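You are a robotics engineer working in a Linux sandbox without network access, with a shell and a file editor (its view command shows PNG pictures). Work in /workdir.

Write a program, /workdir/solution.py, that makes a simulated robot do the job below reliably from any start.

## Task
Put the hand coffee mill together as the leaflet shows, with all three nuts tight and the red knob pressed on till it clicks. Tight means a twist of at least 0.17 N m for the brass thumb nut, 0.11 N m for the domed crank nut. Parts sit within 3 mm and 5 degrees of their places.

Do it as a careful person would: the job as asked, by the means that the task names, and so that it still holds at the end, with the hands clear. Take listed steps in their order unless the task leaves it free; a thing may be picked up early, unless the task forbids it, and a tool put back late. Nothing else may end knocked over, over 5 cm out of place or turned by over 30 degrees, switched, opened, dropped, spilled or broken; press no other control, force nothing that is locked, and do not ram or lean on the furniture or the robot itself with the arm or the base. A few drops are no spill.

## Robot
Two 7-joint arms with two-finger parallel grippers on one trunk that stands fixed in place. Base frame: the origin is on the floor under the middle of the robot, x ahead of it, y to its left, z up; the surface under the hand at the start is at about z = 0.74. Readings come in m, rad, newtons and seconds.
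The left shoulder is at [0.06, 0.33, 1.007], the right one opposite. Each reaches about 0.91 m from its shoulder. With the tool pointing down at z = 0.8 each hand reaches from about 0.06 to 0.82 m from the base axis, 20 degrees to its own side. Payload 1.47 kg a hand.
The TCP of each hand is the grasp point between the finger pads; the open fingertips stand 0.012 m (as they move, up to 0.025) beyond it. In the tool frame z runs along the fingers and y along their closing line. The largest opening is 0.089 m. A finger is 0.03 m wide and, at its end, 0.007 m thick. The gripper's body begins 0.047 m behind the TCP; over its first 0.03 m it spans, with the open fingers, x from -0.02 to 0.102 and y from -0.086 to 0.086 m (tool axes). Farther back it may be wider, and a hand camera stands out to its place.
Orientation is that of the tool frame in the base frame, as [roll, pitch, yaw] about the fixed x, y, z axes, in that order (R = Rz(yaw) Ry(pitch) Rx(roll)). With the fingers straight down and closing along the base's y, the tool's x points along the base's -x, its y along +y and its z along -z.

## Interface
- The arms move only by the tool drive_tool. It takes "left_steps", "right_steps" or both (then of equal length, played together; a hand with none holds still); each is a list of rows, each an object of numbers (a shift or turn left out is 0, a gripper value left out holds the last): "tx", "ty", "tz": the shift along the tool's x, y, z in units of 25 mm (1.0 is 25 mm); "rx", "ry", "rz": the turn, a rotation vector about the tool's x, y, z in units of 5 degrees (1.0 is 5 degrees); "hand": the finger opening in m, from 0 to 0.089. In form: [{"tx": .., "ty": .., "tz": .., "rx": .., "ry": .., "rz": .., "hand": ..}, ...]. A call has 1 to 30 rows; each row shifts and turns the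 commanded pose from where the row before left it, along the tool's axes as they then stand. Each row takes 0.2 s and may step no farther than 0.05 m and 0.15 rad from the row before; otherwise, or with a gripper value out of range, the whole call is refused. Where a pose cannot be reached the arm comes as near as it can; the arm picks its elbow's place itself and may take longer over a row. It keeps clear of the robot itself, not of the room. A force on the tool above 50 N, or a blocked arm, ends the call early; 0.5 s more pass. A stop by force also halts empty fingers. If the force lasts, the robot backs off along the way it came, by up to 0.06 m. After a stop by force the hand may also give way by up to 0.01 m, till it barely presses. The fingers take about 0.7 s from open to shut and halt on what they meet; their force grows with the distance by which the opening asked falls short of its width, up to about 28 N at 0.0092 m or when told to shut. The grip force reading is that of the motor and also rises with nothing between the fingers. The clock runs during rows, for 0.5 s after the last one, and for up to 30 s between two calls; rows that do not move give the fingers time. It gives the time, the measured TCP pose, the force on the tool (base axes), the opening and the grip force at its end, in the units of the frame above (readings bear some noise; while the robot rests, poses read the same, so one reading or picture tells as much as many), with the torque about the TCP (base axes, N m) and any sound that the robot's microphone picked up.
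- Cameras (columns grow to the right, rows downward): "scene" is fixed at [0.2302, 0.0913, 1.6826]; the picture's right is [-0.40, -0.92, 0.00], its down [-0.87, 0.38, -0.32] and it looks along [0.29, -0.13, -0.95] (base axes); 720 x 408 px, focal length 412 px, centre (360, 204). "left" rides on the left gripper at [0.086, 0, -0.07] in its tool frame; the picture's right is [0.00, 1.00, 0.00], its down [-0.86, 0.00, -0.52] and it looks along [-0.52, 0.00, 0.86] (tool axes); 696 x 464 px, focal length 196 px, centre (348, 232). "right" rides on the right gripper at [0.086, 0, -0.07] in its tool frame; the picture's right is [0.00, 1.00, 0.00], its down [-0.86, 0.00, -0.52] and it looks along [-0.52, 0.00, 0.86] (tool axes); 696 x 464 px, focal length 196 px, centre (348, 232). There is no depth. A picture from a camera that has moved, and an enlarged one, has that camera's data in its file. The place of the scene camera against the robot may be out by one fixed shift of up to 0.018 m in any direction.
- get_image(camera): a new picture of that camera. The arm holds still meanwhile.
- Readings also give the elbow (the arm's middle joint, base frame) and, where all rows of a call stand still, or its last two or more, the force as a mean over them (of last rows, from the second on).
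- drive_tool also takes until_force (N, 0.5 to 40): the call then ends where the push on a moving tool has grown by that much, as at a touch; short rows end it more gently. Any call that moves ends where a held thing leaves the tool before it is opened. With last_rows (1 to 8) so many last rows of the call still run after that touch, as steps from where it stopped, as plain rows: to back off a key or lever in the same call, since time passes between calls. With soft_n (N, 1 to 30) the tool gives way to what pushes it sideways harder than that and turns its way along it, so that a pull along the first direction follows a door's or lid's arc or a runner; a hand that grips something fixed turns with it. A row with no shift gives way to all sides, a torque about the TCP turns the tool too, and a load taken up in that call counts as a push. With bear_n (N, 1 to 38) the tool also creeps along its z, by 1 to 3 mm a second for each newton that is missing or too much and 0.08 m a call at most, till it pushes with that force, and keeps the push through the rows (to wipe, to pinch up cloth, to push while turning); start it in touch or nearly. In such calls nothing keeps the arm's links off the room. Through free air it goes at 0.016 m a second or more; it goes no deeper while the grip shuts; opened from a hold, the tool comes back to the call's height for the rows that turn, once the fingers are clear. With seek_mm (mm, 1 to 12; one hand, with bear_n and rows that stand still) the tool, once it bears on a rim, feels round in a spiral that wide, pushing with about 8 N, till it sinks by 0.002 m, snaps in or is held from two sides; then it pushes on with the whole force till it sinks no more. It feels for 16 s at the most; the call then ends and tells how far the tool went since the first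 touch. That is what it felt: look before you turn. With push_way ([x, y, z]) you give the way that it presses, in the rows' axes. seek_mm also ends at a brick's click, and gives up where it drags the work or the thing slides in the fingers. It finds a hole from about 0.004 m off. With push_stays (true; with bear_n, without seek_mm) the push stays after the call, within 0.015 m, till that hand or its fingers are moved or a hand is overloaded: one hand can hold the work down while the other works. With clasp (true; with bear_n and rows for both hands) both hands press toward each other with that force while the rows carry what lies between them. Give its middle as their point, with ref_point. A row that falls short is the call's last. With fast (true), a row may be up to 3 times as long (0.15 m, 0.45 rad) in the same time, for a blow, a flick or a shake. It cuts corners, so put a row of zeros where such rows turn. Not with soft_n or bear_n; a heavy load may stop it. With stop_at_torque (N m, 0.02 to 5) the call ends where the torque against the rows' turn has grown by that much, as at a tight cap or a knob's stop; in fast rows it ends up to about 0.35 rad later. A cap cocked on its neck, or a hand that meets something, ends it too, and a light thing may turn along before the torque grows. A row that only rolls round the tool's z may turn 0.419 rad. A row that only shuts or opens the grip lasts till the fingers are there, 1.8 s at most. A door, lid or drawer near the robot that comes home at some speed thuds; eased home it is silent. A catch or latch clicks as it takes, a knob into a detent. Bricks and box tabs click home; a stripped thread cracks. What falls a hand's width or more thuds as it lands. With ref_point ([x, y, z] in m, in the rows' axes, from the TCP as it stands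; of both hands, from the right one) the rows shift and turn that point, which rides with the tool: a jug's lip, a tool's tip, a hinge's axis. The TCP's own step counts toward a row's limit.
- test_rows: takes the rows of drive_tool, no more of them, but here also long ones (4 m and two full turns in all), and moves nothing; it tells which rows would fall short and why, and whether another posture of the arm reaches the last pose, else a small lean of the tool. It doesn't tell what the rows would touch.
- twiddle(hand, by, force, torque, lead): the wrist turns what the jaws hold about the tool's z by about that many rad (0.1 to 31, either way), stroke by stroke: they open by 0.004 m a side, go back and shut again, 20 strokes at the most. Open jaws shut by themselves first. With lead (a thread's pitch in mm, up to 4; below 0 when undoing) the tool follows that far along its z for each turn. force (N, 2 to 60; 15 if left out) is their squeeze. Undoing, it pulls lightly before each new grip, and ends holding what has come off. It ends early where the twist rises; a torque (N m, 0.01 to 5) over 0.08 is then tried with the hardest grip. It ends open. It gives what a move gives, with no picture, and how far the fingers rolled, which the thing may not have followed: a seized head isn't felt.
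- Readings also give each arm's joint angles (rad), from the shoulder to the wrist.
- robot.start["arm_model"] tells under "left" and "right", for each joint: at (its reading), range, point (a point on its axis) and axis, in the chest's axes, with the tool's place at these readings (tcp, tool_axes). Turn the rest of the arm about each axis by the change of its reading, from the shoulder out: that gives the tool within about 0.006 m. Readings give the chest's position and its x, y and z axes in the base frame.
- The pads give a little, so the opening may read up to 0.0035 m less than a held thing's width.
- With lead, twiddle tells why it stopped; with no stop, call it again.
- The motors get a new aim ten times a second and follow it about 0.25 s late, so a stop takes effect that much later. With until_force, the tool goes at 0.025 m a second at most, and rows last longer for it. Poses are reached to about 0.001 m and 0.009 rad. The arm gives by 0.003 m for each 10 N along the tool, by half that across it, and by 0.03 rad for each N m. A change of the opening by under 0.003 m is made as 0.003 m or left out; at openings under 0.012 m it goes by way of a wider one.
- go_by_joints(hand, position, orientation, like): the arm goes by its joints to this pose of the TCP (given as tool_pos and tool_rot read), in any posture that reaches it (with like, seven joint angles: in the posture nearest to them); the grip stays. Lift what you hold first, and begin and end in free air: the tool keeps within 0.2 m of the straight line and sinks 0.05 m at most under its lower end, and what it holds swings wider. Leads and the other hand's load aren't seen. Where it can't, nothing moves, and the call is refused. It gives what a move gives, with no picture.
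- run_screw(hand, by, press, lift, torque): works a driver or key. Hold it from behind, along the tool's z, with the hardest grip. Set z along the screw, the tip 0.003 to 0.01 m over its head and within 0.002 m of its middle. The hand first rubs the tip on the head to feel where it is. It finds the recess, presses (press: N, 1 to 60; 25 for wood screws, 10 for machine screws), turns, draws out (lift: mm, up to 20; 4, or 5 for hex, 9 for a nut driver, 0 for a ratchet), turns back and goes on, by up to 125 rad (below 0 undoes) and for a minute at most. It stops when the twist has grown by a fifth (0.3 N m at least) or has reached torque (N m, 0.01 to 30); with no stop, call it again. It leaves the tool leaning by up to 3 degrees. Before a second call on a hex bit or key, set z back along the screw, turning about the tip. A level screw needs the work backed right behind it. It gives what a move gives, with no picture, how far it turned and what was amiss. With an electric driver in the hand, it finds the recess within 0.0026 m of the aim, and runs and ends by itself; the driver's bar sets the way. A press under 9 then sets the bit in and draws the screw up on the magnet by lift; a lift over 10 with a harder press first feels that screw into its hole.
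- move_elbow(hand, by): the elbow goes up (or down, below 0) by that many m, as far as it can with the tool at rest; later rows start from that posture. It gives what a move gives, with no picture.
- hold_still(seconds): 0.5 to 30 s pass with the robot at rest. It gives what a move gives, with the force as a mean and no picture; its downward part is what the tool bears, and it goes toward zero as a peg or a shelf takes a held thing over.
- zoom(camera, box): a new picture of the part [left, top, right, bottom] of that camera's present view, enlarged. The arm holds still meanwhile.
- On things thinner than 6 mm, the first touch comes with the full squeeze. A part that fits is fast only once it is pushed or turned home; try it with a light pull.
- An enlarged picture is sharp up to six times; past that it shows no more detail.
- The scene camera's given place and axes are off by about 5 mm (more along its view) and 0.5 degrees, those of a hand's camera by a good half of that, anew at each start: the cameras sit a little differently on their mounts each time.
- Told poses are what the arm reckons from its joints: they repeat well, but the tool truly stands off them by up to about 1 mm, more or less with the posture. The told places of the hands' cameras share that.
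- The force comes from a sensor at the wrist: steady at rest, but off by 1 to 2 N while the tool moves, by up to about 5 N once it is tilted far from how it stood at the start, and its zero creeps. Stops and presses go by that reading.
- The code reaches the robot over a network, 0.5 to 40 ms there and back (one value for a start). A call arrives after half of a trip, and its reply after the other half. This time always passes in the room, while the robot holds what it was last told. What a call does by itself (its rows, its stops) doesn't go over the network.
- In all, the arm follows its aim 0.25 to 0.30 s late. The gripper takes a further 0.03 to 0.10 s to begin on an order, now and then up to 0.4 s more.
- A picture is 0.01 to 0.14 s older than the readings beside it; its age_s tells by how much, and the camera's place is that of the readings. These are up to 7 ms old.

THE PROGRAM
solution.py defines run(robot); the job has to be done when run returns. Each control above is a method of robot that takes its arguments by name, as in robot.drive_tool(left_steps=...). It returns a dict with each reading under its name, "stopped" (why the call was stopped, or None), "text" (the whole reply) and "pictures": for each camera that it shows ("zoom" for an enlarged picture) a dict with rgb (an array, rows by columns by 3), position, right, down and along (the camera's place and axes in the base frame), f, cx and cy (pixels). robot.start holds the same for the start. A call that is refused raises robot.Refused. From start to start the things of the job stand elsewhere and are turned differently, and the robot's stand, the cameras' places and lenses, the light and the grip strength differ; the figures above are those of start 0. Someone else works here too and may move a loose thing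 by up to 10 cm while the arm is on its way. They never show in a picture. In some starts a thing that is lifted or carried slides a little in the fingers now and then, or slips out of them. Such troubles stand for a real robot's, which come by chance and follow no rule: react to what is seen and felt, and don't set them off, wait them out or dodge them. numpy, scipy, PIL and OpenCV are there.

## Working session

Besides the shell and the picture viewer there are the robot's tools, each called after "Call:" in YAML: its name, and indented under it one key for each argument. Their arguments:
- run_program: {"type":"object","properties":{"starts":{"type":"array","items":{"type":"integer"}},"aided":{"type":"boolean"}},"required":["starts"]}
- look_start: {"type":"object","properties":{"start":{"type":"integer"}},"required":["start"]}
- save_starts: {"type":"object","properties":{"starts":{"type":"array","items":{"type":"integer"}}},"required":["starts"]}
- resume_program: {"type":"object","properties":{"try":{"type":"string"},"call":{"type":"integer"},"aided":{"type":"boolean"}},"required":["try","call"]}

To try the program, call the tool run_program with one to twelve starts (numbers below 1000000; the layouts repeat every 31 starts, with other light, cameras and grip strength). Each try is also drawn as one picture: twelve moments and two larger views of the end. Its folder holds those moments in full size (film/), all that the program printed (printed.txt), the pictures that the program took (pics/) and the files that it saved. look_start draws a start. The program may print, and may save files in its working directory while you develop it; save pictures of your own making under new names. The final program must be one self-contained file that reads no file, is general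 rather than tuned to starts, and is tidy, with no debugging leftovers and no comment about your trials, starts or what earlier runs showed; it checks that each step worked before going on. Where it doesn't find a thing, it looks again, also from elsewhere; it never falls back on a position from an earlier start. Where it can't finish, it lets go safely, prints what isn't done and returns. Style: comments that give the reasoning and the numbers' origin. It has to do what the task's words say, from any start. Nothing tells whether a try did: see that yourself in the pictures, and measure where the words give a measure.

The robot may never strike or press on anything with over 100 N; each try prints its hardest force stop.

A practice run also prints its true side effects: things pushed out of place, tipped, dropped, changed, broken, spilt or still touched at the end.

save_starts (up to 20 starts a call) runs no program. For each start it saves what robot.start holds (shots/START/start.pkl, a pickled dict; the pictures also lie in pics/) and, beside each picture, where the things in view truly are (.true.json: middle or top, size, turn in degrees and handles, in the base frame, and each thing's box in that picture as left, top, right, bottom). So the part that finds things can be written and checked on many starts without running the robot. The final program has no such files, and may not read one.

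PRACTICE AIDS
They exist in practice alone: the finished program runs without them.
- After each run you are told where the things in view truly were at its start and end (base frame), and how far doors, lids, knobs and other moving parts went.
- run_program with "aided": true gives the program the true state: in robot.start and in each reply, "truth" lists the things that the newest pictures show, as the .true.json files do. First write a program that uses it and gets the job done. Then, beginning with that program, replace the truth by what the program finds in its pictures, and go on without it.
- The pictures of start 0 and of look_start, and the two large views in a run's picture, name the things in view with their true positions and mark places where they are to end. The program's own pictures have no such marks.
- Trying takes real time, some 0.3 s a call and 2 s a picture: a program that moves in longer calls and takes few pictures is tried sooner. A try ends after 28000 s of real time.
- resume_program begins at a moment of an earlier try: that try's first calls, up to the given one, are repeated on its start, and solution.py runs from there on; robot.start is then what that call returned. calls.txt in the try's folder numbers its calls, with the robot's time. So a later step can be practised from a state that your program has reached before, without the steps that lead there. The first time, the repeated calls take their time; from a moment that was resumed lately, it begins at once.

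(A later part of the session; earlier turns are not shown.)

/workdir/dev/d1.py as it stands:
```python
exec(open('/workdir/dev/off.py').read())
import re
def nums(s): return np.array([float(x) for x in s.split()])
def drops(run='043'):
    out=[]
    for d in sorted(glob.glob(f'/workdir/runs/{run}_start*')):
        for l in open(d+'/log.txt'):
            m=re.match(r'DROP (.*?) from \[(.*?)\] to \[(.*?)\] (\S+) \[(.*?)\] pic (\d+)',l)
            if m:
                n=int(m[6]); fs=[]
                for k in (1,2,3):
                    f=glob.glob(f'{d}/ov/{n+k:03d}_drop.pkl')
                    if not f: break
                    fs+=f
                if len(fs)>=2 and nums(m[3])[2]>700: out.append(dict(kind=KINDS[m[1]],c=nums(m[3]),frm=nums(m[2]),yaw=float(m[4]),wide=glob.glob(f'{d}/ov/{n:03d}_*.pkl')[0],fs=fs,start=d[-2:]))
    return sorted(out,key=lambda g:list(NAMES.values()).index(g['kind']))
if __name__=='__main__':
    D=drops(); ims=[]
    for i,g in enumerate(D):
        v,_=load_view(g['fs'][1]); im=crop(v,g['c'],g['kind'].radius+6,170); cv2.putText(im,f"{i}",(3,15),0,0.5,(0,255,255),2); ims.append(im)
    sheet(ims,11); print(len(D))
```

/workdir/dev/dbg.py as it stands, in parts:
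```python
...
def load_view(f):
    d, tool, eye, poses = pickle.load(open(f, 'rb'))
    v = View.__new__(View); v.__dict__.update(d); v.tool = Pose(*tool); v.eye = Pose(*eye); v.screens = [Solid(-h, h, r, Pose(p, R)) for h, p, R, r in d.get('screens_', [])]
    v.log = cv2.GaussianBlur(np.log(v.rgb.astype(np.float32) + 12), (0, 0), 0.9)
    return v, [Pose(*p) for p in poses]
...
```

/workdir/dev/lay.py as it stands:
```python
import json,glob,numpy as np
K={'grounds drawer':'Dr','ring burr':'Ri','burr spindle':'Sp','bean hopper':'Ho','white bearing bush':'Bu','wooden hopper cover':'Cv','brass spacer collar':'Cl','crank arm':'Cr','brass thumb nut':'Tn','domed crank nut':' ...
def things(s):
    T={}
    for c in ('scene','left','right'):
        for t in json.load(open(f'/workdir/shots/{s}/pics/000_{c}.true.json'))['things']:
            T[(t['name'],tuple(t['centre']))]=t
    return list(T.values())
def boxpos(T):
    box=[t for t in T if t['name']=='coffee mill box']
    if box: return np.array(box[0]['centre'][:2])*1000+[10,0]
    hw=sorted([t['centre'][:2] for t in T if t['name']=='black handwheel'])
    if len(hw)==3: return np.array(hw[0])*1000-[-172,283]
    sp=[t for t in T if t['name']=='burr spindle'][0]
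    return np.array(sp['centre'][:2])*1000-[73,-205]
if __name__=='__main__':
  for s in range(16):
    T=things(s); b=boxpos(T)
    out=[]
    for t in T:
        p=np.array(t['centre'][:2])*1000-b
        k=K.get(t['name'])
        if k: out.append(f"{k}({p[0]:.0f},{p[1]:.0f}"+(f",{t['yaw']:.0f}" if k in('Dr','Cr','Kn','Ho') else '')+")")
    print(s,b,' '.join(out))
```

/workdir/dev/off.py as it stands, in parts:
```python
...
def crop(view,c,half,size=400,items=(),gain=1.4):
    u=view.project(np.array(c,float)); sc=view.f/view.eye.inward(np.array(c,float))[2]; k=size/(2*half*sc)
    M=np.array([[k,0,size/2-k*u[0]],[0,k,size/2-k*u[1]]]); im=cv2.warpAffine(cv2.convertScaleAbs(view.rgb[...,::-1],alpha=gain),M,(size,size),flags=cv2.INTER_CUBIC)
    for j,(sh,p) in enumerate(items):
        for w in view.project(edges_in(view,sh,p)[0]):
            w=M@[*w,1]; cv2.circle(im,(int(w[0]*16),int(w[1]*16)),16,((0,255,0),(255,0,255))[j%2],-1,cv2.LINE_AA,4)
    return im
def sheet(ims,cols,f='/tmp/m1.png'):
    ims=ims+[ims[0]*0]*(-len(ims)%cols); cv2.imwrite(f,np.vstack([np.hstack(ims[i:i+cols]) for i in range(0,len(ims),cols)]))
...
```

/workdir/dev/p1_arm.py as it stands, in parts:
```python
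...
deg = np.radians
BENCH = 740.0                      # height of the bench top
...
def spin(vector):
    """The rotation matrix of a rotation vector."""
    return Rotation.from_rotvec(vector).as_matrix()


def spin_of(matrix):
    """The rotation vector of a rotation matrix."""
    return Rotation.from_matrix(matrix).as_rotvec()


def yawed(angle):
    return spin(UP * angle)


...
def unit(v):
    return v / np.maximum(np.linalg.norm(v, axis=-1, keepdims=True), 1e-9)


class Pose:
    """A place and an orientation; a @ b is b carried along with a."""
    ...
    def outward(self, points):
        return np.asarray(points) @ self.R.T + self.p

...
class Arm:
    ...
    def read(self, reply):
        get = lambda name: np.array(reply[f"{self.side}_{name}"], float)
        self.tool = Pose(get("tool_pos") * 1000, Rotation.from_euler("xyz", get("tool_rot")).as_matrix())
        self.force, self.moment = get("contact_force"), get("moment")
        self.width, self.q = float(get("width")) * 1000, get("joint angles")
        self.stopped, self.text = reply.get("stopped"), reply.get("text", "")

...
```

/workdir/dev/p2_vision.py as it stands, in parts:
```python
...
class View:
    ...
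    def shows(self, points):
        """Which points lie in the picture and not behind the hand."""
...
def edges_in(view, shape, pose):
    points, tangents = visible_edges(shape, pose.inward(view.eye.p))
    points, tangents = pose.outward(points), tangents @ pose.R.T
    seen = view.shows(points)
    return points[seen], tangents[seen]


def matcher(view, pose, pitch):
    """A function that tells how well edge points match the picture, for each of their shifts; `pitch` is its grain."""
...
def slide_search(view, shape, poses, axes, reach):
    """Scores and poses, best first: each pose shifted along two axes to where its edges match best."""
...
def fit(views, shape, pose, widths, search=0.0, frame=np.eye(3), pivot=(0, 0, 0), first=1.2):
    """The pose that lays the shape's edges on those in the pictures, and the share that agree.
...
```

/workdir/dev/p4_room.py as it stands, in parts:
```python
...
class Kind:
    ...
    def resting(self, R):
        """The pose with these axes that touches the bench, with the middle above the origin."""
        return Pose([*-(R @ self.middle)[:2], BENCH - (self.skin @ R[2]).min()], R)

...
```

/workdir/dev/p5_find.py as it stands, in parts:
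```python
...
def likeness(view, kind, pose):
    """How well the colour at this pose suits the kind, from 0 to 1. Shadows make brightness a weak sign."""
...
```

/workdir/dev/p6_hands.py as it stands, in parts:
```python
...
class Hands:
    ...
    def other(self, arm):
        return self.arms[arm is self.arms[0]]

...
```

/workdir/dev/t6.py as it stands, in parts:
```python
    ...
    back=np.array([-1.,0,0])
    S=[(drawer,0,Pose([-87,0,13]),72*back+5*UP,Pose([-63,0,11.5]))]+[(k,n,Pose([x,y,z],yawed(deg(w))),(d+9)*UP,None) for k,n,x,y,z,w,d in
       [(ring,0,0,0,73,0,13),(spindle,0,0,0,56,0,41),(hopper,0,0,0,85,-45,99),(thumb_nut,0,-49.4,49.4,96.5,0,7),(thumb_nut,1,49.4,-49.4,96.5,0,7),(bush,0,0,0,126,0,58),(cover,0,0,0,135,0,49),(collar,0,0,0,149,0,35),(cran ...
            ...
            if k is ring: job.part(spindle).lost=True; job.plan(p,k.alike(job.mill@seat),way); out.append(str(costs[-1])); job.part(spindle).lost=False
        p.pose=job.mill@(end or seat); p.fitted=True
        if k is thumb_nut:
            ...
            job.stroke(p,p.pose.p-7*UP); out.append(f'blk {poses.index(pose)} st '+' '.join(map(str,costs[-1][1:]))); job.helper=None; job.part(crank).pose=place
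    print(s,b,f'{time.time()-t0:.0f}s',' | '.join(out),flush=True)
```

```bash
cd /workdir/dev; sed -i 's/p.fitted=True/p.seat=end or seat/' t6.py; sed -i 's/Pose(\[-87,0,13\]),72\*back/Pose([-87,0,13]),74*back/' t6.py; (python3 t6.py 0 1 2 3 4 5 6 7 > /tmp/a.txt 2>&1 &  python3 t6.py 8 9 10 11 12 13 14 15 > /tmp/b.txt 2>&1; wait); cat /tmp/a.txt /tmp/b.txt | cut -c1-420
```

```text
0 [670. -35.] 32s st left 30.0 [  16. -104.] 8.2 | st right 30.0 [96. 48.] 3.8 | bush 11.3 ('left', 30, -6) | blk 0 st left 30.0 [-16. -96.] 6.2 | knob 4.6 ('right', 80, -11)
1 [720.  15.] 31s aside ring  True | st left 30.0 [  16. -104.] 8.3 | st right 40.0 [80. 40.] 1.6 | bush 11.7 ('right', 30, -40) | crank 9.1 ('left', 18, -158) | blk 0 st left 30.0 [-16. -88.] 5.3 | knob inf None | (aside (np.float64(8.5), ('right', 130, -100)))
2 [670. -35.] 32s aside crank True | st left 30.0 [  16. -104.] 8.2 | st right 30.0 [96. 48.] 3.8 | bush 11.3 ('right', 30, 15) | blk 0 st left 30.0 [-16. -96.] 6.2 | knob 3.9 ('right', 80, 124)
3 [670.  65.] 27s drawe 9.3 ('left', 6, 78) | st left 20.0 [  16. -104.] 8.0 | st right 30.0 [88. 48.] 3.2 | bush 11.4 ('right', 30, -164) | blk 0 st left 20.0 [   0. -112.] 7.0 | knob 3.8 ('left', 80, -24)
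4 [720.  65.] 25s drawe 11.5 ('right', 42, 67) | st left 30.0 [  16. -104.] 8.3 | st right 40.0 [80. 40.] 1.7 | bush 11.4 ('left', 30, 169) | blk 0 st left 30.0 [-16. -88.] 5.6 | knob 6.3 ('right', 80, -85)
5 (670, -35) 29s aside bush True | ring  inf None | (aside None) | ('plan', 'ring burr', np.float64(14.9), ('right', 52, -4)) | st left 30.0 [  16. -104.] 8.2 | st right 30.0 [96. 48.] 3.8 | bush 11.4 ('left', 30, 165) | blk 0 st left 30.0 [-16. -96.] 6.2 | knob 6.9 ('right', 100, -24)
6 [670. -85.] 27s aside domed True | st left 30.0 [  16. -104.] 8.4 | st right 30.0 [96. 48.] 3.8 | bush 11.6 ('right', 30, -138) | blk 0 st left 30.0 [-16. -88.] 5.7 | knob 4.3 ('right', 80, -141)
7 [ 720. -135.] 24s aside crank True | st left 30.0 [ 24. -96.] 7.8 | st right 30.0 [80. 48.] 2.4 | bush 16.4 ('right', 42, -1) | blk 0 st left 40.0 [-16. -72.] 3.9 | knob 9.0 ('right', 110, -64)
8 [670. -35.] 34s aside thumb True | st left 30.0 [  16. -104.] 8.2 | st right 30.0 [96. 48.] 3.8 | bush 11.3 ('left', 30, -20) | blk 0 st left 30.0 [-16. -96.] 6.2 | knob 3.9 ('right', 80, 111)
9 (670, -35) 35s aside knob True | drawe inf None | (aside (np.float64(4.4), ('left', 30, -17))) | st left 30.0 [  16. -104.] 8.2 | st right 30.0 [96. 48.] 3.8 | bush 11.3 ('left', 30, -104) | blk 0 st left 30.0 [-16. -96.] 6.2 | knob 4.1 ('right', 80, -180)
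10 (720, 15) 27s aside crank True | aside thumb True | st left 30.0 [  16. -104.] 8.3 | st right 40.0 [80. 40.] 1.6 | bush 11.4 ('right', 30, -50) | blk 0 st left 30.0 [-16. -88.] 5.3 | knob 3.9 ('right', 80, -36)
11 [720. -35.] 23s st left 30.0 [ 24. -96.] 8.2 | st right 40.0 [88. 40.] 2.2 | bush 11.9 ('left', 30, -53) | blk 0 st left 30.0 [-16. -80.] 4.8 | knob 6.5 ('right', 100, -89)
12 [720. -35.] 22s st left 30.0 [  16. -104.] 8.2 | st right 40.0 [88. 40.] 2.2 | bush 11.3 ('left', 30, -98) | blk 0 st left 30.0 [-16. -80.] 4.8 | knob 4.2 ('right', 80, 89)
13 [670. -35.] 25s st left 30.0 [  16. -104.] 8.2 | st right 30.0 [96. 48.] 3.8 | bush 11.1 ('left', 30, -66) | blk 0 st left 30.0 [-16. -96.] 6.2 | knob 3.9 ('right', 80, -25)
14 [720. -35.] 26s aside bush True | aside thumb True | st left 30.0 [  16. -104.] 8.2 | st right 40.0 [88. 40.] 2.2 | bush 11.4 ('right', 30, -112) | blk 0 st left 30.0 [-16. -80.] 4.8 | knob 3.8 ('right', 80, -5)
15 [670.  65.] 26s aside thumb True | drawe inf None | (aside (np.float64(3.8), ('left', 30, -80))) | st left 20.0 [  16. -104.] 8.0 | st right 30.0 [88. 48.] 3.2 | bush 11.4 ('right', 30, -158) | blk 0 st left 20.0 [   0. -112.] 7.0 | knob 4.0 ('left', 80, -135)
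```

```bash
cd /workdir/dev; python3 d1.py
```

```text
73
```

View /tmp/m1.png

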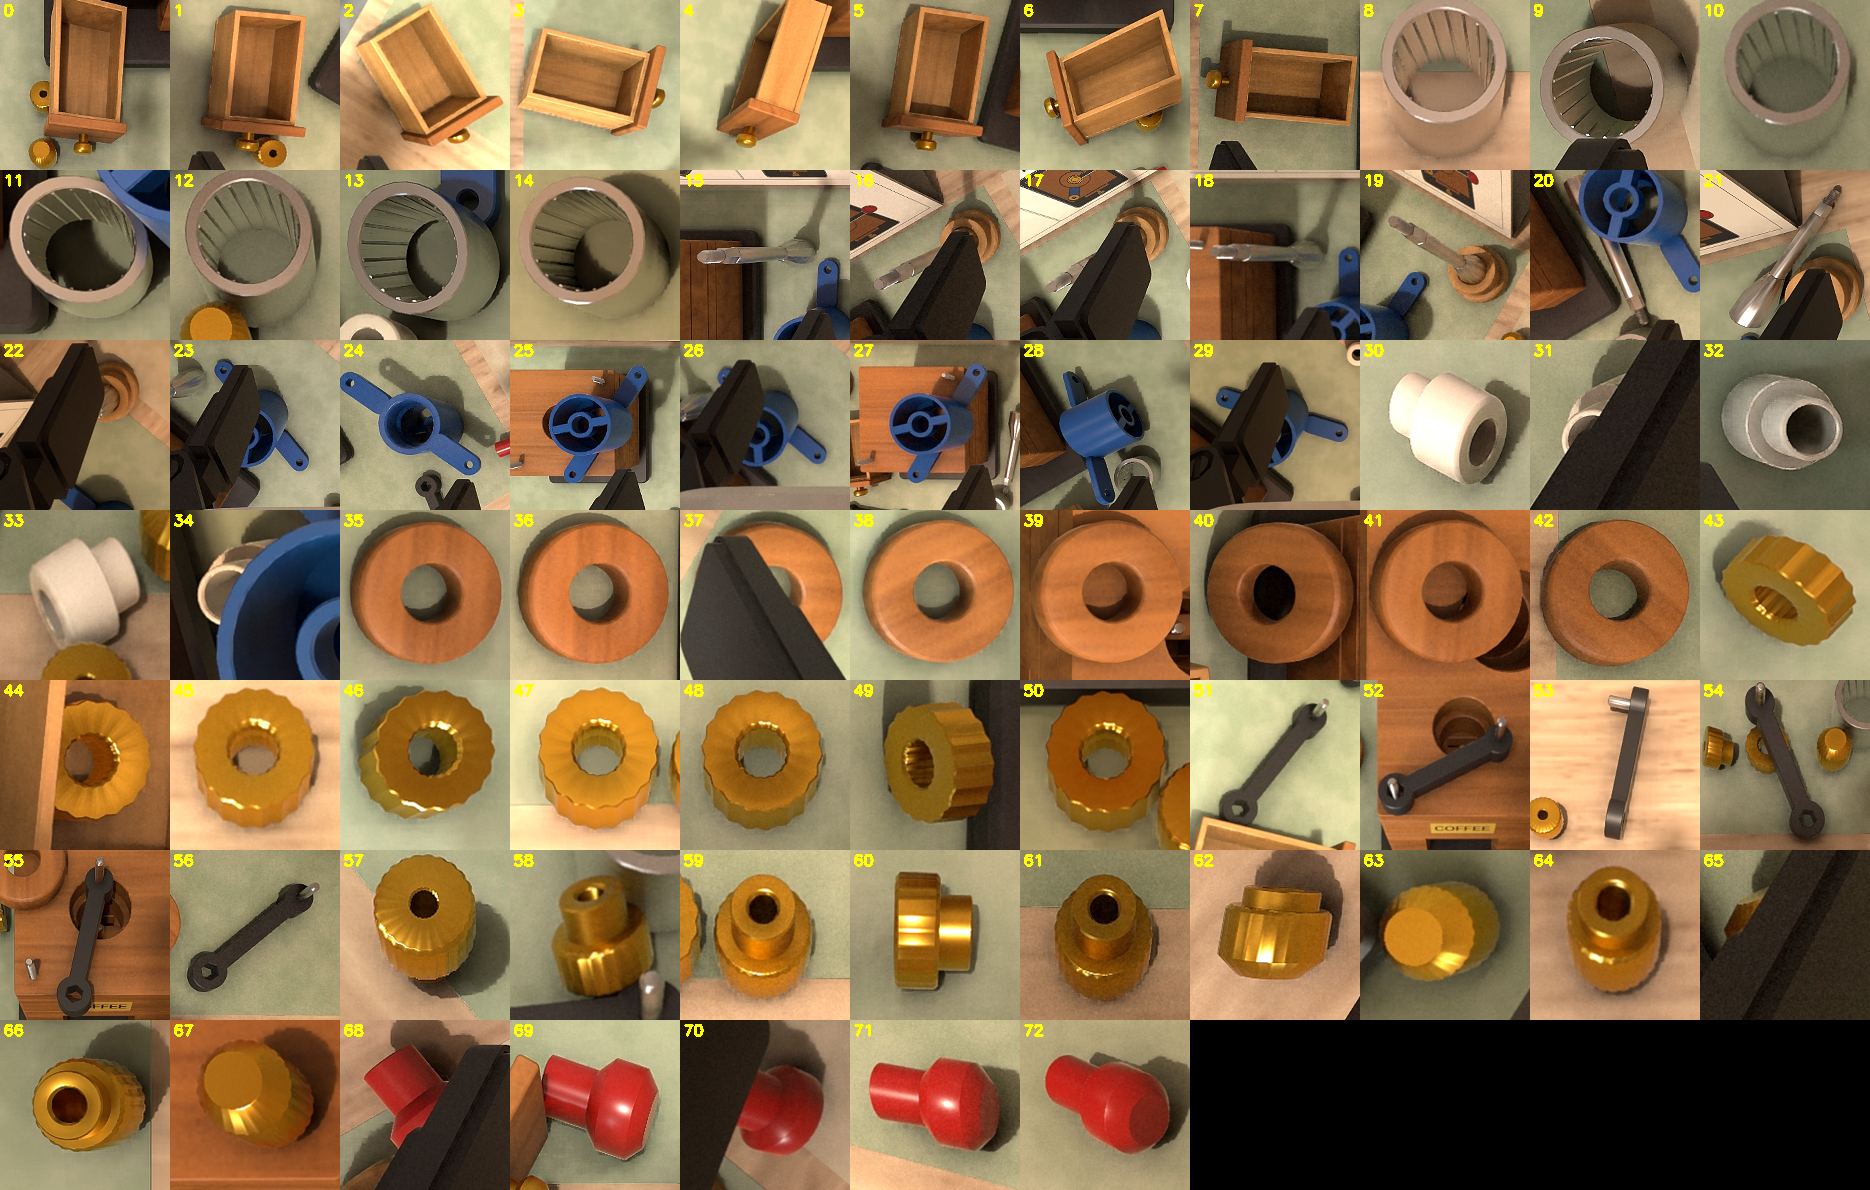

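```bash
cd /workdir/dev; cat > d2.py <<'EOF'
exec(open('/workdir/dev/d1.py').read().split("if __name__")[0])
LAB={4:90,20:95,21:95,24:180,28:90,30:90,33:90,32:180,43:90,49:90,53:90,58:180,59:180,61:180,60:90,62:90,64:180,66:180,**{i:90 for i in range(68,73)}}
def stances(kind, tilts): kind.stances=[kind.resting(spin(deg(t))) for t in tilts]
for k in (ring,thumb_nut,bush,domed_nut): stances(k,[(0,0,0),(0,-25,0),(0,-90,0),(0,-179.9,0)])
for k in (cover,collar): stances(k,[(0,0,0),(0,-25,0),(0,-90,0)])
stances(drawer,[(0,0,0),(90,0,0),(-90,0,0),(179.9,0,0)])
stances(crank,[(0,0,0),(90,0,0),(-90,0,0),(0,168,0)])
stances(hopper,[(0,0,0),(90,0,0),(179.9,0,0)])
stances(knob,[(0,-90,0),(0,0,0),(0,-179.9,0)])
exec(open('/workdir/dev/ident.py').read())
D=drops(); ims=[]; rng=np.random.default_rng(1)
idx=[int(a) for a in sys.argv[2:]] or range(int(sys.argv[1]),len(D),2)
for i in idx:
    g=D[i]; kind=g['kind']; t0=time.time()
    views=[load_view(f)[0] for f in g['fs']]
    point=g['c']+np.random.default_rng(i).normal(0,1,3)*[3,3,7]
    views=views[:1]+[v for v in views[1:] if v.shows(g['c']+kind.radius*.5*np.vstack([np.eye(3),-np.eye(3)])).mean()>.6]
    pose,support,info=identify(views,kind,point)
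    t=np.degrees(pose.tilt); low=pose.outward(kind.skin)[:,2].min()-BENCH; e=pose.outward(kind.middle)-g['c']
    print(i,kind.name[:6],len(views),'BAD' if abs(t-LAB.get(i,0))>28 or np.linalg.norm(e)>9 else '',f'tilt {t:.0f} low {low:.1f} sup {support:.2f} col {max(likeness(v,kind,pose) for v in views):.2f}',e.round(0),info,f'{time.time()-t0:.0f}s',flush=True)
    im=crop(views[min(1,len(views)-1)],g['c'],kind.radius+6,170,[(kind.shape,pose)]); cv2.putText(im,f"{i}",(3,15),0,0.5,(0,255,255),2); cv2.imwrite(f'/tmp/id_{i:02d}.png',im)
EOF
cat > ident.py <<'EOF'
def identify(views, kind, point):
    top, results = views[0], []
    for stance in kind.stances:
        level = abs(stance.R[2, 2]) > 0.99
        yaws = [0] if level and kind.folds > 2 else np.arange(0, 2 * np.pi, 3 / kind.radius)
        poses = [Pose(point, yawed(yaw) @ stance.R) @ Pose(-kind.middle) for yaw in yaws]
        ranked = [pose for _, pose in slide_search(top, kind.shape, poses, np.eye(3)[:2], 12)]
        for pose in ranked[:1] + [pose for pose in ranked if np.trace(pose.R @ ranked[0].R.T) < 0][:1]:
            shifts = np.arange(-30, 30, 0.5)[:, None] * unit(top.eye.p - pose.outward(kind.middle))
            sides = [(view, *edges_in(view, kind.shape, pose)) for view in views[1:]]
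            match = sum((len(p) * matcher(view, pose, 1.5)(p, t, shifts) for view, p, t in sides if len(p)), np.zeros(len(shifts)))
            pose = pose + shifts[match.argmax()]
            free, _ = fit(views, kind.shape, pose, [3, 3, 3, 0.15, 0.15, 0.15], pivot=kind.middle, first=2.5)
            tries = [(free, 0)]
            R = yawed(spin_of(free.R @ stance.R.T)[2]) @ stance.R if False else pose.R
            flat = kind.resting(R) + free.outward(kind.middle) * [1, 1, 0]
            if abs(flat.outward(kind.middle)[2] - free.outward(kind.middle)[2]) < 5:
                tries.append((fit(views, kind.shape, flat, [3, 3, 0, 0, 0, 0.15 * (len(yaws) > 1)], pivot=kind.middle, first=2.5)[0], 1))
            for pose, bonus in tries:
                n = np.array([len(edges_in(view, kind.shape, pose)[0]) for view in views])
                s = np.array([fit([view], kind.shape, pose, [0.5, 0.5, 0.5, 0, 0, 0], first=0.8)[1] for view in views])
                results.append(((s - 0.3 + 0.04 * bonus) @ n, s @ n / max(n.sum(), 1), pose, bonus))
    results.sort(key=lambda r: -r[0])
    return results[0][2], results[0][1], ' '.join('%.0f%s:%.0f/%.2f' % (np.degrees(p.tilt), '*' * b, w, s) for w, s, p, b in results[:4])
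EOF
(python3 d2.py 0 > /tmp/a.txt 2>&1 & python3 d2.py 1 > /tmp/b.txt 2>&1; wait); cat /tmp/a.txt /tmp/b.txt | sort -n | sed -E 's/ +/ /g; s/\[ /[/; s/\.\]/]/; s/\. / /g'; python3 -c "
exec(open('off.py').read()); sheet([cv2.imread(f) for f in sorted(glob.glob('/tmp/id_*.png'))],11)"
```

```text
0 drawer 3 BAD tilt 177 low 4.4 sup 0.47 col 0.91 [7 -2 -10] 177:75/0.47 178:74/0.48 0:71/0.38 180*:60/0.40 16s
1 drawer 2 tilt 0 low -0.0 sup 0.74 col 0.91 [-1 2 -0] 0*:288/0.74 0:277/0.77 0*:230/0.65 0:225/0.68 16s
2 drawer 3 tilt 0 low -0.0 sup 0.85 col 0.91 [1 0 -0] 0*:549/0.85 1:515/0.86 0*:283/0.57 0:251/0.57 16s
3 drawer 3 tilt 0 low -0.0 sup 0.84 col 0.93 [1 1 0] 0*:520/0.84 0:474/0.83 178:144/0.62 180*:139/0.57 16s
4 drawer 3 tilt 91 low 0.1 sup 0.71 col 0.88 [2 -1 1] 91:278/0.71 90*:128/0.45 91:98/0.45 3:76/0.38 19s
5 drawer 2 tilt 0 low -0.0 sup 0.80 col 0.89 [0 1 -0] 0*:338/0.80 1:309/0.80 1:150/0.55 0*:145/0.50 15s
6 drawer 3 BAD tilt 91 low -45.2 sup 0.39 col 0.81 [9 -3 -42] 91:41/0.39 180*:24/0.31 91:20/0.33 179:1/0.30 17s
7 drawer 3 tilt 1 low -2.8 sup 0.81 col 0.93 [0 1 -2] 1:481/0.81 0*:372/0.66 0*:237/0.53 178:147/0.65 18s
8 ring b 3 tilt 0 low -0.0 sup 0.61 col 0.93 [1 0 -0] 0*:241/0.61 0:233/0.64 180*:172/0.49 180:163/0.52 4s
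9 ring b 3 tilt 0 low -0.0 sup 0.67 col 0.98 [0 -0 0] 0*:266/0.67 1:257/0.69 178:15/0.32 26:12/0.32 4s
10 ring b 3 tilt 0 low -0.0 sup 0.59 col 0.89 [1 -1 -0] 0*:224/0.59 0:201/0.59 179:135/0.48 180*:113/0.42 4s
11 ring b 2 tilt 18 low -0.5 sup 0.62 col 0.87 [1 0 -0] 18:145/0.62 25*:61/0.40 3:27/0.36 179:3/0.31 3s
12 ring b 3 tilt 0 low -0.0 sup 0.64 col 0.94 [1 0 0] 0*:262/0.64 1:237/0.65 180*:192/0.52 179:144/0.50 4s
13 ring b 2 tilt 10 low -0.5 sup 0.70 col 0.98 [-0 -1 -0] 10:183/0.70 180*:64/0.40 0*:60/0.39 177:45/0.39 3s
14 ring b 2 tilt 1 low -2.0 sup 0.67 col 0.87 [1 0 -2] 1:175/0.67 0*:70/0.41 27:34/0.38 25:16/0.34 3s
15 spindl 3 tilt 0 low -0.0 sup 0.62 col 1.00 [1 -0 -0] 0*:240/0.62 0:200/0.59 95:-81/0.22 95:-100/0.20 4s
16 spindl 2 tilt 0 low 11.3 sup 0.70 col 0.94 [-0 -0 -1] 0:176/0.70 94:-13/0.28 99:-62/0.18 4s
17 spindl 2 tilt 1 low 11.3 sup 0.74 col 0.95 [0 -0 -1] 1:157/0.74 95:-20/0.26 100:-36/0.24 3s
18 spindl 3 tilt 0 low -0.0 sup 0.64 col 0.86 [2 -0 0] 0*:261/0.64 1:139/0.50 95:-66/0.23 96:-77/0.23 6s
19 spindl 3 tilt 0 low 11.3 sup 0.66 col 0.95 [1 -0 -1] 0:243/0.66 93:-67/0.22 94:-96/0.19 4s
20 spindl 2 tilt 96 low -7.7 sup 0.44 col 0.89 [2 -1 -5] 96:98/0.44 0:-1/0.30 92:-2/0.30 4s
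21 spindl 3 BAD tilt 96 low -12.5 sup 0.50 col 0.98 [-0 0 -10] 96:183/0.50 95:-27/0.27 0:-68/0.20 5s
22 spindl 2 tilt 0 low 11.6 sup 0.70 col 0.93 [2 -1 -0] 0:142/0.70 96:-70/0.17 95:-74/0.19 3s
23 hopper 2 tilt 0 low -0.0 sup 0.81 col 0.97 [1 -1 -0] 0*:430/0.81 0*:427/0.81 0:382/0.79 0:376/0.78 21s
24 hopper 3 tilt 180 low -0.0 sup 0.59 col 0.87 [0 0 0] 180*:659/0.59 180*:657/0.59 179:553/0.58 179:549/0.57 23s
25 hopper 3 tilt 1 low 84.2 sup 0.85 col 0.95 [1 0 -0] 1:706/0.85 1:705/0.84 93:127/0.38 179:111/0.36 19s
26 hopper 2 tilt 0 low -0.0 sup 0.73 col 0.84 [1 -1 -0] 0*:384/0.73 0*:383/0.73 1:363/0.74 1:358/0.74 19s
27 hopper 3 tilt 1 low 84.5 sup 0.79 col 0.95 [2 -0 -0] 1:637/0.79 1:636/0.79 92:-20/0.29 180:-117/0.24 20s
28 hopper 2 tilt 90 low -0.0 sup 0.58 col 0.96 [0 -1 -0] 90*:331/0.58 91:291/0.56 90*:107/0.37 90:64/0.37 20s
29 hopper 2 tilt 0 low -0.0 sup 0.76 col 0.93 [1 -1 -0] 0*:411/0.76 0*:409/0.76 0:371/0.75 0:370/0.75 20s
30 bush 3 tilt 90 low -0.0 sup 0.56 col 0.99 [1 -0 -1] 90*:171/0.56 92:152/0.55 90*:44/0.33 90:24/0.34 4s
31 bush 2 BAD tilt 180 low 0.0 sup 0.81 col 0.96 [0 -0 1] 180*:201/0.81 180:197/0.84 2:87/0.67 5:58/0.51 3s
32 bush 3 tilt 180 low 0.0 sup 0.82 col 0.99 [0 0 1] 180*:321/0.82 180:309/0.84 0:145/0.68 16:60/0.44 3s
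33 bush 3 tilt 90 low -0.0 sup 0.50 col 0.98 [1 -0 -1] 90*:144/0.50 92:91/0.44 90*:26/0.30 90:2/0.30 4s
34 bush 3 tilt 12 low -9.5 sup 0.30 col 0.97 [-0 1 -7] 12:-2/0.30 179:-21/0.26 2:-29/0.22 27:-39/0.21 3s
35 cover 3 tilt 0 low -0.0 sup 0.81 col 0.99 [1 1 0] 0*:335/0.81 1:322/0.83 13:48/0.39 15:43/0.37 4s
36 cover 3 tilt 2 low -0.5 sup 0.72 col 0.89 [1 2 1] 2:255/0.72 0*:250/0.67 21:64/0.41 18:17/0.33 4s
37 cover 2 tilt 0 low -0.0 sup 0.74 col 0.98 [1 0 0] 0*:200/0.74 0:192/0.76 19:22/0.36 19:16/0.34 3s
38 cover 3 tilt 0 low -0.0 sup 0.80 col 1.00 [1 0 1] 0*:335/0.80 1:303/0.79 13:57/0.39 15:36/0.36 4s
39 cover 3 tilt 0 low 84.0 sup 0.82 col 0.97 [2 -0 -0] 0:318/0.82 13:55/0.40 18:42/0.37 89:-130/0.10 4s
40 cover 3 tilt 27 low 6.3 sup 0.33 col 0.85 [1 -1 -4] 27:20/0.33 2:13/0.32 89:6/0.31 25:-5/0.29 4s
41 cover 3 tilt 1 low 82.1 sup 0.61 col 0.97 [1 -1 -2] 1:191/0.61 19:59/0.40 15:36/0.36 90:-77/0.20 4s
42 cover 3 tilt 0 low -3.1 sup 0.83 col 0.99 [1 -0 -2] 0:324/0.83 0*:227/0.63 19:45/0.39 18:43/0.37 4s
43 collar 3 tilt 90 low -0.0 sup 0.72 col 0.96 [1 1 0] 90*:242/0.72 90:201/0.68 90*:182/0.66 90:151/0.63 3s
44 collar 2 tilt 1 low 2.6 sup 0.58 col 0.97 [1 1 -1] 1:83/0.58 6:79/0.55 0*:68/0.48 11:54/0.47 2s
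45 collar 3 tilt 0 low -0.0 sup 0.53 col 0.97 [2 0 -0] 0*:127/0.53 0:108/0.53 12:5/0.31 19:-3/0.29 2s
46 collar 3 tilt 0 low -0.0 sup 0.45 col 0.95 [2 -1 -0] 0*:87/0.45 3:86/0.49 22:-6/0.29 17:-8/0.28 3s
47 collar 3 tilt 0 low -0.0 sup 0.57 col 0.98 [1 -0 0] 0*:146/0.57 1:129/0.58 15:26/0.35 24:-9/0.28 3s
48 collar 3 tilt 0 low -0.0 sup 0.63 col 0.97 [1 1 0] 0*:172/0.63 1:150/0.63 10:57/0.42 15:36/0.37 2s
49 collar 3 tilt 90 low -0.0 sup 0.64 col 0.89 [1 1 0] 90*:183/0.64 90:177/0.63 90*:151/0.60 90:110/0.54 3s
50 collar 3 tilt 0 low -0.0 sup 0.61 col 0.86 [1 0 -0] 0*:164/0.61 1:135/0.59 16:27/0.36 18:23/0.35 3s
51 crank 2 tilt 0 low -0.0 sup 0.57 col 0.98 [2 -1 1] 0*:170/0.57 1:158/0.59 169:13/0.33 91:0/0.30 15s
52 crank 3 tilt 0 low 84.5 sup 0.59 col 0.93 [2 0 0] 0:236/0.59 169:102/0.43 3:14/0.32 167:12/0.32 14s
53 crank 3 tilt 90 low 0.1 sup 0.65 col 0.97 [3 1 -0] 90:328/0.65 90*:292/0.57 90*:164/0.44 90:134/0.44 18s
54 crank 3 tilt 1 low 3.6 sup 0.45 col 0.99 [3 1 -4] 1:123/0.45 0*:116/0.40 1:-2/0.30 90*:-12/0.25 16s
55 crank 3 tilt 1 low 83.5 sup 0.64 col 0.99 [1 -0 -1] 1:281/0.64 168:26/0.33 2:-11/0.29 168:-17/0.28 14s
56 crank 3 tilt 0 low -0.0 sup 0.67 col 1.00 [1 0 1] 0*:336/0.67 0:302/0.67 0*:83/0.36 3:34/0.34 16s
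57 thumb 3 tilt 0 low -0.0 sup 0.68 col 0.98 [1 0 1] 0*:147/0.68 2:103/0.59 10:59/0.45 12:56/0.44 3s
58 thumb 3 BAD tilt 25 low -0.0 sup 0.40 col 0.96 [1 -1 -1] 25*:53/0.40 176:52/0.39 32:47/0.40 0*:45/0.39 4s
59 thumb 3 tilt 180 low -0.0 sup 0.57 col 0.92 [1 1 1] 180*:167/0.57 179:163/0.60 3:111/0.59 6:103/0.57 4s
60 thumb 3 tilt 90 low -0.0 sup 0.56 col 0.97 [1 1 -1] 90*:158/0.56 91:119/0.52 90*:46/0.35 90:28/0.36 4s
61 thumb 3 tilt 179 low -0.7 sup 0.65 col 0.93 [1 1 -0] 179:187/0.65 180*:184/0.61 4:115/0.60 6:111/0.59 4s
62 domed 3 tilt 84 low -4.7 sup 0.60 col 0.87 [2 1 -4] 84:158/0.60 94:102/0.49 90*:89/0.44 90*:79/0.42 4s
63 domed 3 tilt 0 low -0.0 sup 0.64 col 0.99 [2 -0 0] 0*:150/0.64 2:117/0.60 180*:96/0.47 173:82/0.45 4s
64 domed 3 tilt 178 low -1.2 sup 0.68 col 0.92 [1 0 -0] 178:187/0.68 180*:162/0.61 0*:113/0.55 9:70/0.46 5s
65 domed 2 BAD tilt 90 low -0.0 sup 0.55 col 0.99 [0 0 -1] 90*:88/0.55 90*:80/0.50 88:70/0.50 25*:64/0.49 4s
66 domed 3 tilt 177 low 0.6 sup 0.64 col 0.97 [-0 -2 2] 177:184/0.64 180*:170/0.62 4:115/0.57 0*:84/0.47 6s
67 domed 3 tilt 1 low 84.8 sup 0.66 col 0.97 [2 -1 0] 1:143/0.66 175:71/0.44 22:20/0.35 25:9/0.32 4s
68 knob 2 tilt 90 low -0.0 sup 0.81 col 0.99 [1 1 -1] 90*:239/0.81 90:218/0.80 90*:13/0.29 178:-3/0.29 3s
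69 knob 3 BAD tilt 2 low -15.4 sup 0.29 col 1.00 [-2 -7 -10] 2:-6/0.29 179:-35/0.24 91:-69/0.20 92:-88/0.17 2s
70 knob 3 BAD tilt 180 low 0.0 sup 0.28 col 0.94 [-4 1 -1] 180*:13/0.28 177:1/0.30 1:-20/0.25 93:-34/0.24 3s
71 knob 3 tilt 90 low -0.0 sup 0.68 col 0.98 [2 -0 -1] 90*:270/0.68 89:242/0.68 179:45/0.37 2:18/0.34 4s
72 knob 2 tilt 81 low -1.5 sup 0.42 col 0.99 [2 -1 2] 81:53/0.42 90*:21/0.31 3:20/0.36 180*:15/0.30 3s
```

View /tmp/m1.png

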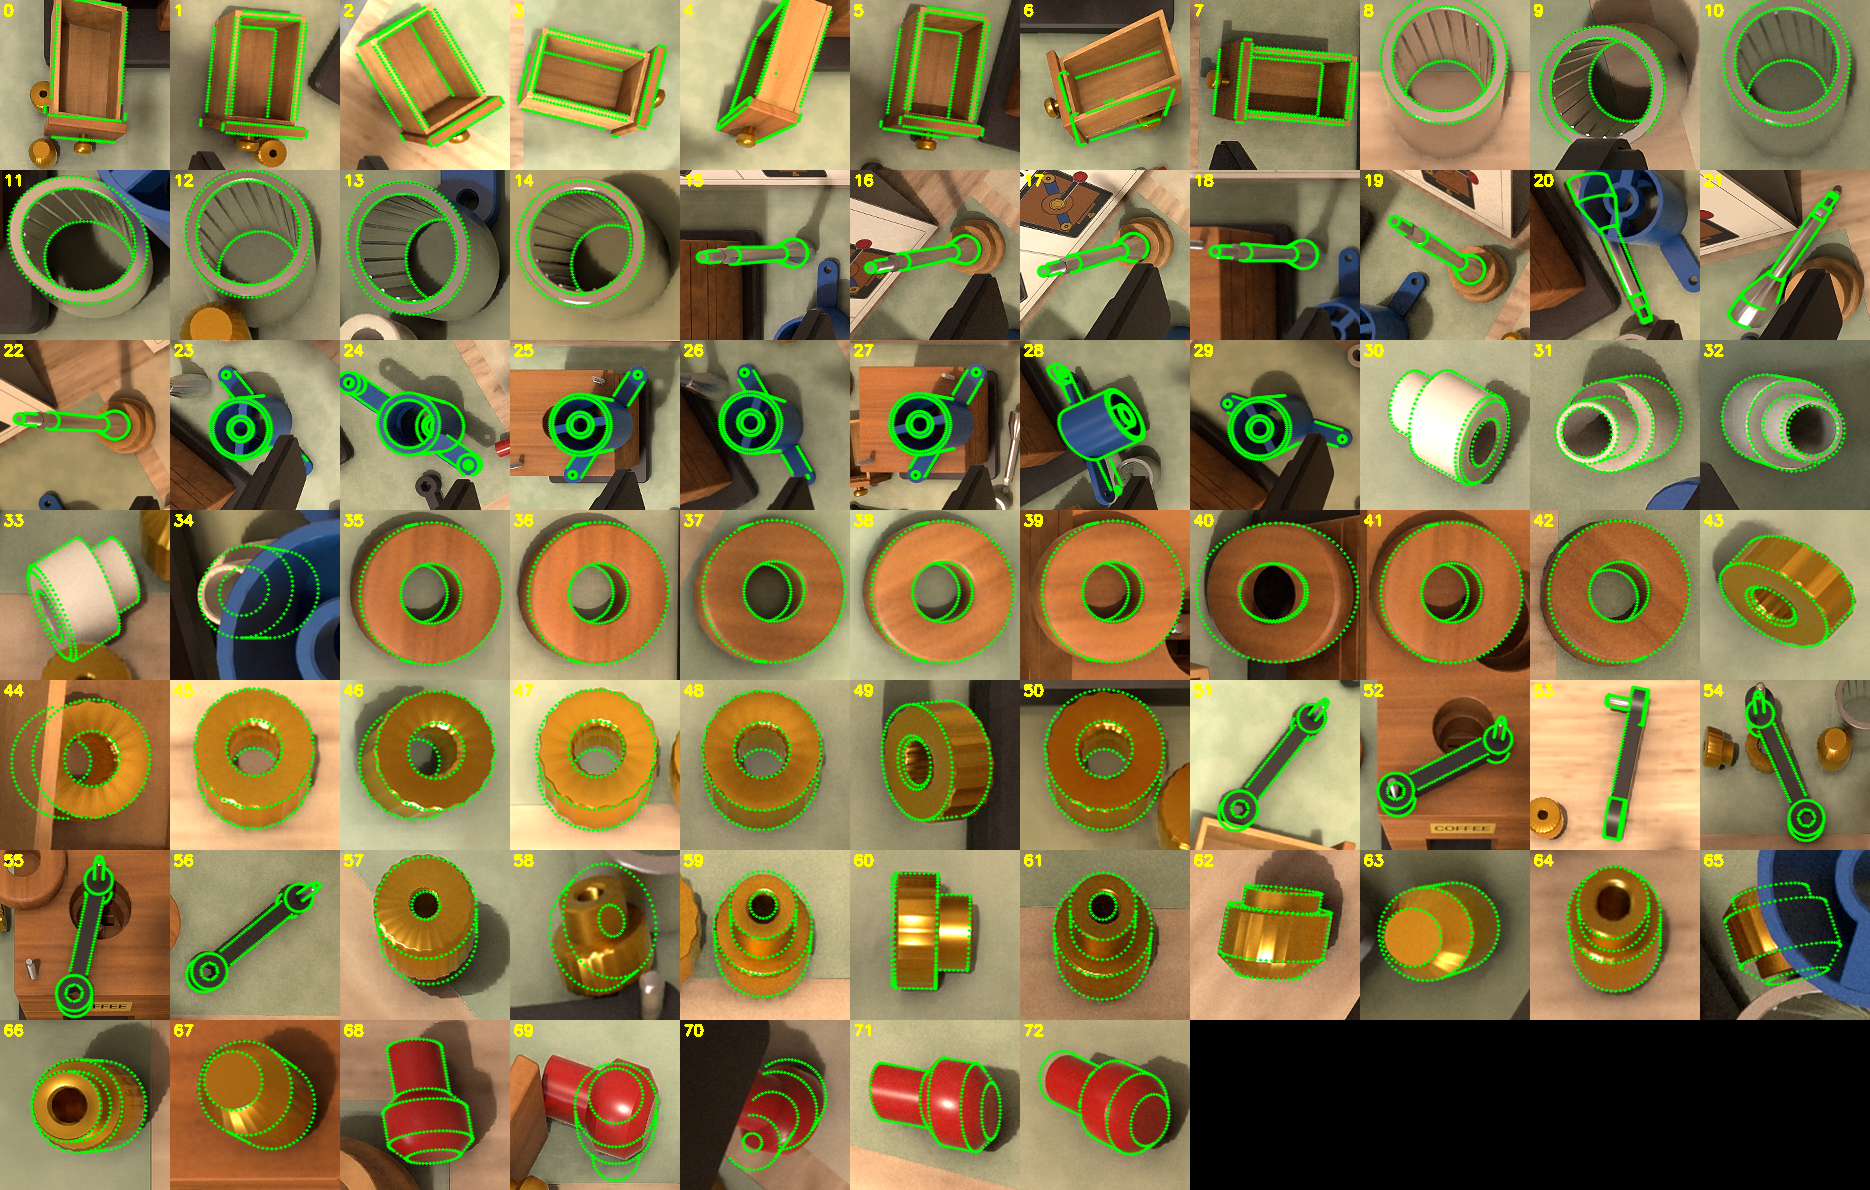

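```bash
cd /workdir/dev; sed -i 's/^LAB={4:90,/LAB={31:180,65:90,34:180,4:90,/' d2.py; cat > ident.py <<'EOF'
def identify(views, kind, point):
    top, results = views[0], []
    for stance in kind.stances:
        level = abs(stance.R[2, 2]) > 0.99
        yaws = [0] if level and kind.folds > 2 else np.arange(0, 2 * np.pi, 3 / kind.radius)
        middle = stance.outward(kind.middle)
        place = np.r_[point[:2], middle[2]] if point[2] < middle[2] + 18 else point
        poses, starts = [Pose(place, yawed(yaw) @ stance.R) @ Pose(-kind.middle) for yaw in yaws], []
        for _, pose in slide_search(top, kind.shape, poses, np.eye(3)[:2], 12)[:-1]:
            if len(starts) < 3 and all(np.trace(pose.R @ other.R.T) < 2.7 for other in starts):
                starts.append(pose)
        for pose in starts:
            shifts = np.arange(-30, 30, 0.5)[:, None] * unit(top.eye.p - pose.outward(kind.middle))
            sides = [(view, *edges_in(view, kind.shape, pose)) for view in views[1:]]
            match = sum((len(p) * matcher(view, pose, 1.5)(p, t, shifts) for view, p, t in sides if len(p)), np.zeros(len(shifts)))
            tries = [(pose + shifts[match.argmax()], 0)]
            free = tries.pop()[0]
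            for first in FIRSTS:
                free, _ = fit(views, kind.shape, free, [3, 3, 3, 0.2, 0.2, 0.2], pivot=kind.middle, first=first * (kind.radius / 20) ** 0.5)
            tries = [(free, 0)]
            if point[2] < middle[2] + 18:
                tries.append((fit(views, kind.shape, pose, [3, 3, 0, 0, 0, 0.15 * (len(yaws) > 1)], pivot=kind.middle, first=2.5)[0], 1))
            for pose, bonus in tries:
                n = np.array([len(edges_in(view, kind.shape, pose)[0]) for view in views])
                s = np.array([fit([view], kind.shape, pose, [0.5, 0.5, 0.5, 0, 0, 0], first=0.8)[1] for view in views])
                results.append(((s - 0.3 + 0.04 * bonus) @ n, s @ n / max(n.sum(), 1), pose, bonus))
    results.sort(key=lambda r: -r[0])
    return results[0][2], results[0][1], ' '.join('%.0f%s:%.0f/%.2f' % (np.degrees(p.tilt), '*' * b, w, s) for w, s, p, b in results[:3])
FIRSTS=(4,2.5)
EOF
(python3 d2.py 0 0 7 11 20 34 44 54 58 62 70 72 40 > /tmp/a.txt 2>&1 & python3 d2.py 1 6 4 13 14 21 41 42 46 64 65 69 36 > /tmp/b.txt 2>&1; wait); cat /tmp/a.txt /tmp/b.txt | sort -n | sed -E 's/ +/ /g; s/\[ /[/; s/\.\]/]/; s/\. / /g'
```

```text
0 drawer 3 BAD tilt 164 low 2.0 sup 0.73 col 0.93 [17 1 -4] 164:209/0.73 7:111/0.42 86:64/0.41 29s
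4 drawer 3 tilt 91 low -0.3 sup 0.68 col 0.88 [2 -1 0] 91:256/0.68 90*:132/0.45 90*:71/0.42 27s
6 drawer 3 tilt 16 low -1.1 sup 0.87 col 0.92 [0 -1 -1] 16:504/0.87 168:108/0.55 180*:75/0.42 32s
7 drawer 3 tilt 1 low -2.8 sup 0.81 col 0.93 [0 1 -2] 1:480/0.81 0*:372/0.66 1:313/0.65 27s
11 ring b 2 tilt 18 low -0.4 sup 0.65 col 0.84 [1 0 -0] 18:158/0.65 18:157/0.65 18:155/0.64 6s
13 ring b 2 tilt 10 low -0.6 sup 0.70 col 0.98 [-0 -1 -0] 10:183/0.70 10:181/0.69 10:180/0.69 6s
14 ring b 2 tilt 1 low -2.0 sup 0.67 col 0.87 [1 0 -2] 1:176/0.67 0*:75/0.42 180*:59/0.39 5s
20 spindl 2 tilt 95 low 0.0 sup 0.51 col 0.90 [1 -1 2] 95*:179/0.51 92:152/0.51 0*:16/0.30 6s
21 spindl 3 tilt 93 low -8.5 sup 0.47 col 0.98 [0 -0 -6] 93:153/0.47 95*:81/0.35 95*:-14/0.24 7s
34 bush 3 tilt 180 low -0.0 sup 0.44 col 0.98 [2 -0 1] 180*:106/0.44 3:43/0.40 88:9/0.31 7s
36 cover 3 tilt 2 low -0.6 sup 0.72 col 0.89 [1 2 1] 2:259/0.72 0*:254/0.67 2:249/0.71 12s
40 cover 3 BAD tilt 25 low 0.0 sup 0.33 col 0.85 [1 -1 -11] 25*:37/0.33 90*:14/0.28 90*:9/0.27 8s
41 cover 3 tilt 1 low 82.1 sup 0.60 col 0.97 [1 -1 -2] 1:187/0.60 1:181/0.59 1:179/0.59 6s
42 cover 3 tilt 0 low -3.1 sup 0.83 col 0.99 [1 -0 -2] 0:327/0.83 0:325/0.83 0:324/0.83 8s
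44 collar 2 tilt 1 low 2.6 sup 0.58 col 0.98 [1 1 -1] 1:86/0.58 1:82/0.58 1:80/0.57 4s
46 collar 3 tilt 0 low -0.0 sup 0.47 col 0.95 [2 -1 0] 0*:98/0.47 3:91/0.50 3:88/0.49 7s
54 crank 3 tilt 9 low -0.4 sup 0.48 col 0.99 [2 0 -3] 9:148/0.48 0*:120/0.41 171:63/0.38 25s
58 thumb 3 BAD tilt 25 low -0.0 sup 0.44 col 0.96 [1 -1 -1] 25*:70/0.44 25*:67/0.44 33:66/0.45 9s
62 domed 3 tilt 84 low -4.7 sup 0.61 col 0.86 [2 1 -4] 84:158/0.61 96:103/0.49 90*:97/0.46 9s
64 domed 3 tilt 177 low -1.2 sup 0.68 col 0.92 [1 0 -0] 177:186/0.68 180*:166/0.62 0*:108/0.54 8s
65 domed 2 tilt 87 low -0.5 sup 0.55 col 0.99 [1 0 -0] 87:90/0.55 90*:76/0.49 90*:71/0.47 7s
69 knob 3 tilt 90 low 0.2 sup 0.64 col 0.98 [1 -1 -0] 90:231/0.64 1:-8/0.28 0*:-29/0.20 5s
70 knob 3 BAD tilt 4 low -15.2 sup 0.34 col 0.95 [-4 2 -15] 4:19/0.34 90*:3/0.27 0*:2/0.26 7s
72 knob 2 tilt 76 low -4.9 sup 0.65 col 0.98 [2 -1 -1] 76:155/0.65 6:31/0.39 178:26/0.37 5s
```

```bash
cd /workdir/runs; ls | tail -30 | tr '\n' ' '; for d in 041_*; do grep "^==" $d/log.txt | tail -1; done; grep "^==" 041_start31/log.txt; nproc; free -g | head -2
```

```text
037_start35 037_start36 037_start37 037_start38 038_start31 039_start31 039_start32 039_start36 039_start38 039_start40 040_start40 041_start31 041_start32 041_start33 041_start36 041_start38 041_start40 041_start41 041_start46 042_start40 043_start62 043_start63 043_start64 043_start65 043_start66 043_start68 043_start70 043_start72 044_start66 045_start62 == turn the crank to its place call 606 clock 1178.6 real 2632 cpu 139
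== put the hopper on call 271 clock 491.4 real 841 cpu 138
== turn the crank to its place call 607 clock 1144.9 real 2395 cpu 182
== put the hopper on call 284 clock 608.2 real 960 cpu 172
== turn the crank to its place call 649 clock 1226.4 real 2659 cpu 147
== turn the crank to its place call 599 clock 1149.6 real 2425 cpu 179
== lead the drawer into its slot call 112 clock 234.6 real 399 cpu 72
== put the crank on call 499 clock 948.2 real 1798 cpu 165
== find the mill and its parts call 0 clock 0 real 0 cpu 1
== lead the drawer into its slot call 41 clock 97.8 real 201 cpu 39
== push the drawer home call 63 clock 146.7 real 263 cpu 42
== put the ring burr in call 69 clock 157.2 real 274 cpu 42
== stand the spindle in call 92 clock 200.4 real 354 cpu 50
== stand the spindle in call 168 clock 315.1 real 571 cpu 55
== put the hopper on call 188 clock 358.8 real 633 cpu 58
== tighten the first thumb nut call 207 clock 400.2 real 702 cpu 64
== tighten the first thumb nut call 230 clock 448.1 real 778 cpu 78
== tighten the second thumb nut call 282 clock 560.1 real 1017 cpu 83
== put the bush on call 368 clock 707.3 real 1357 cpu 92
== put the cover on call 387 clock 746.1 real 1430 cpu 97
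== put the collar on call 406 clock 780.0 real 1502 cpu 101
== put the collar on call 427 clock 825.9 real 1578 cpu 110
== put the crank on call 445 clock 860.0 real 1646 cpu 115
== tighten the domed nut call 468 clock 901.6 real 1720 cpu 120
== press the knob on call 572 clock 1118.3 real 2505 cpu 132
== turn the crank to its place call 606 clock 1178.6 real 2632 cpu 139
2
               total        used        free      shared  buff/cache   available
Mem:               3           0           3           0           0           3
```

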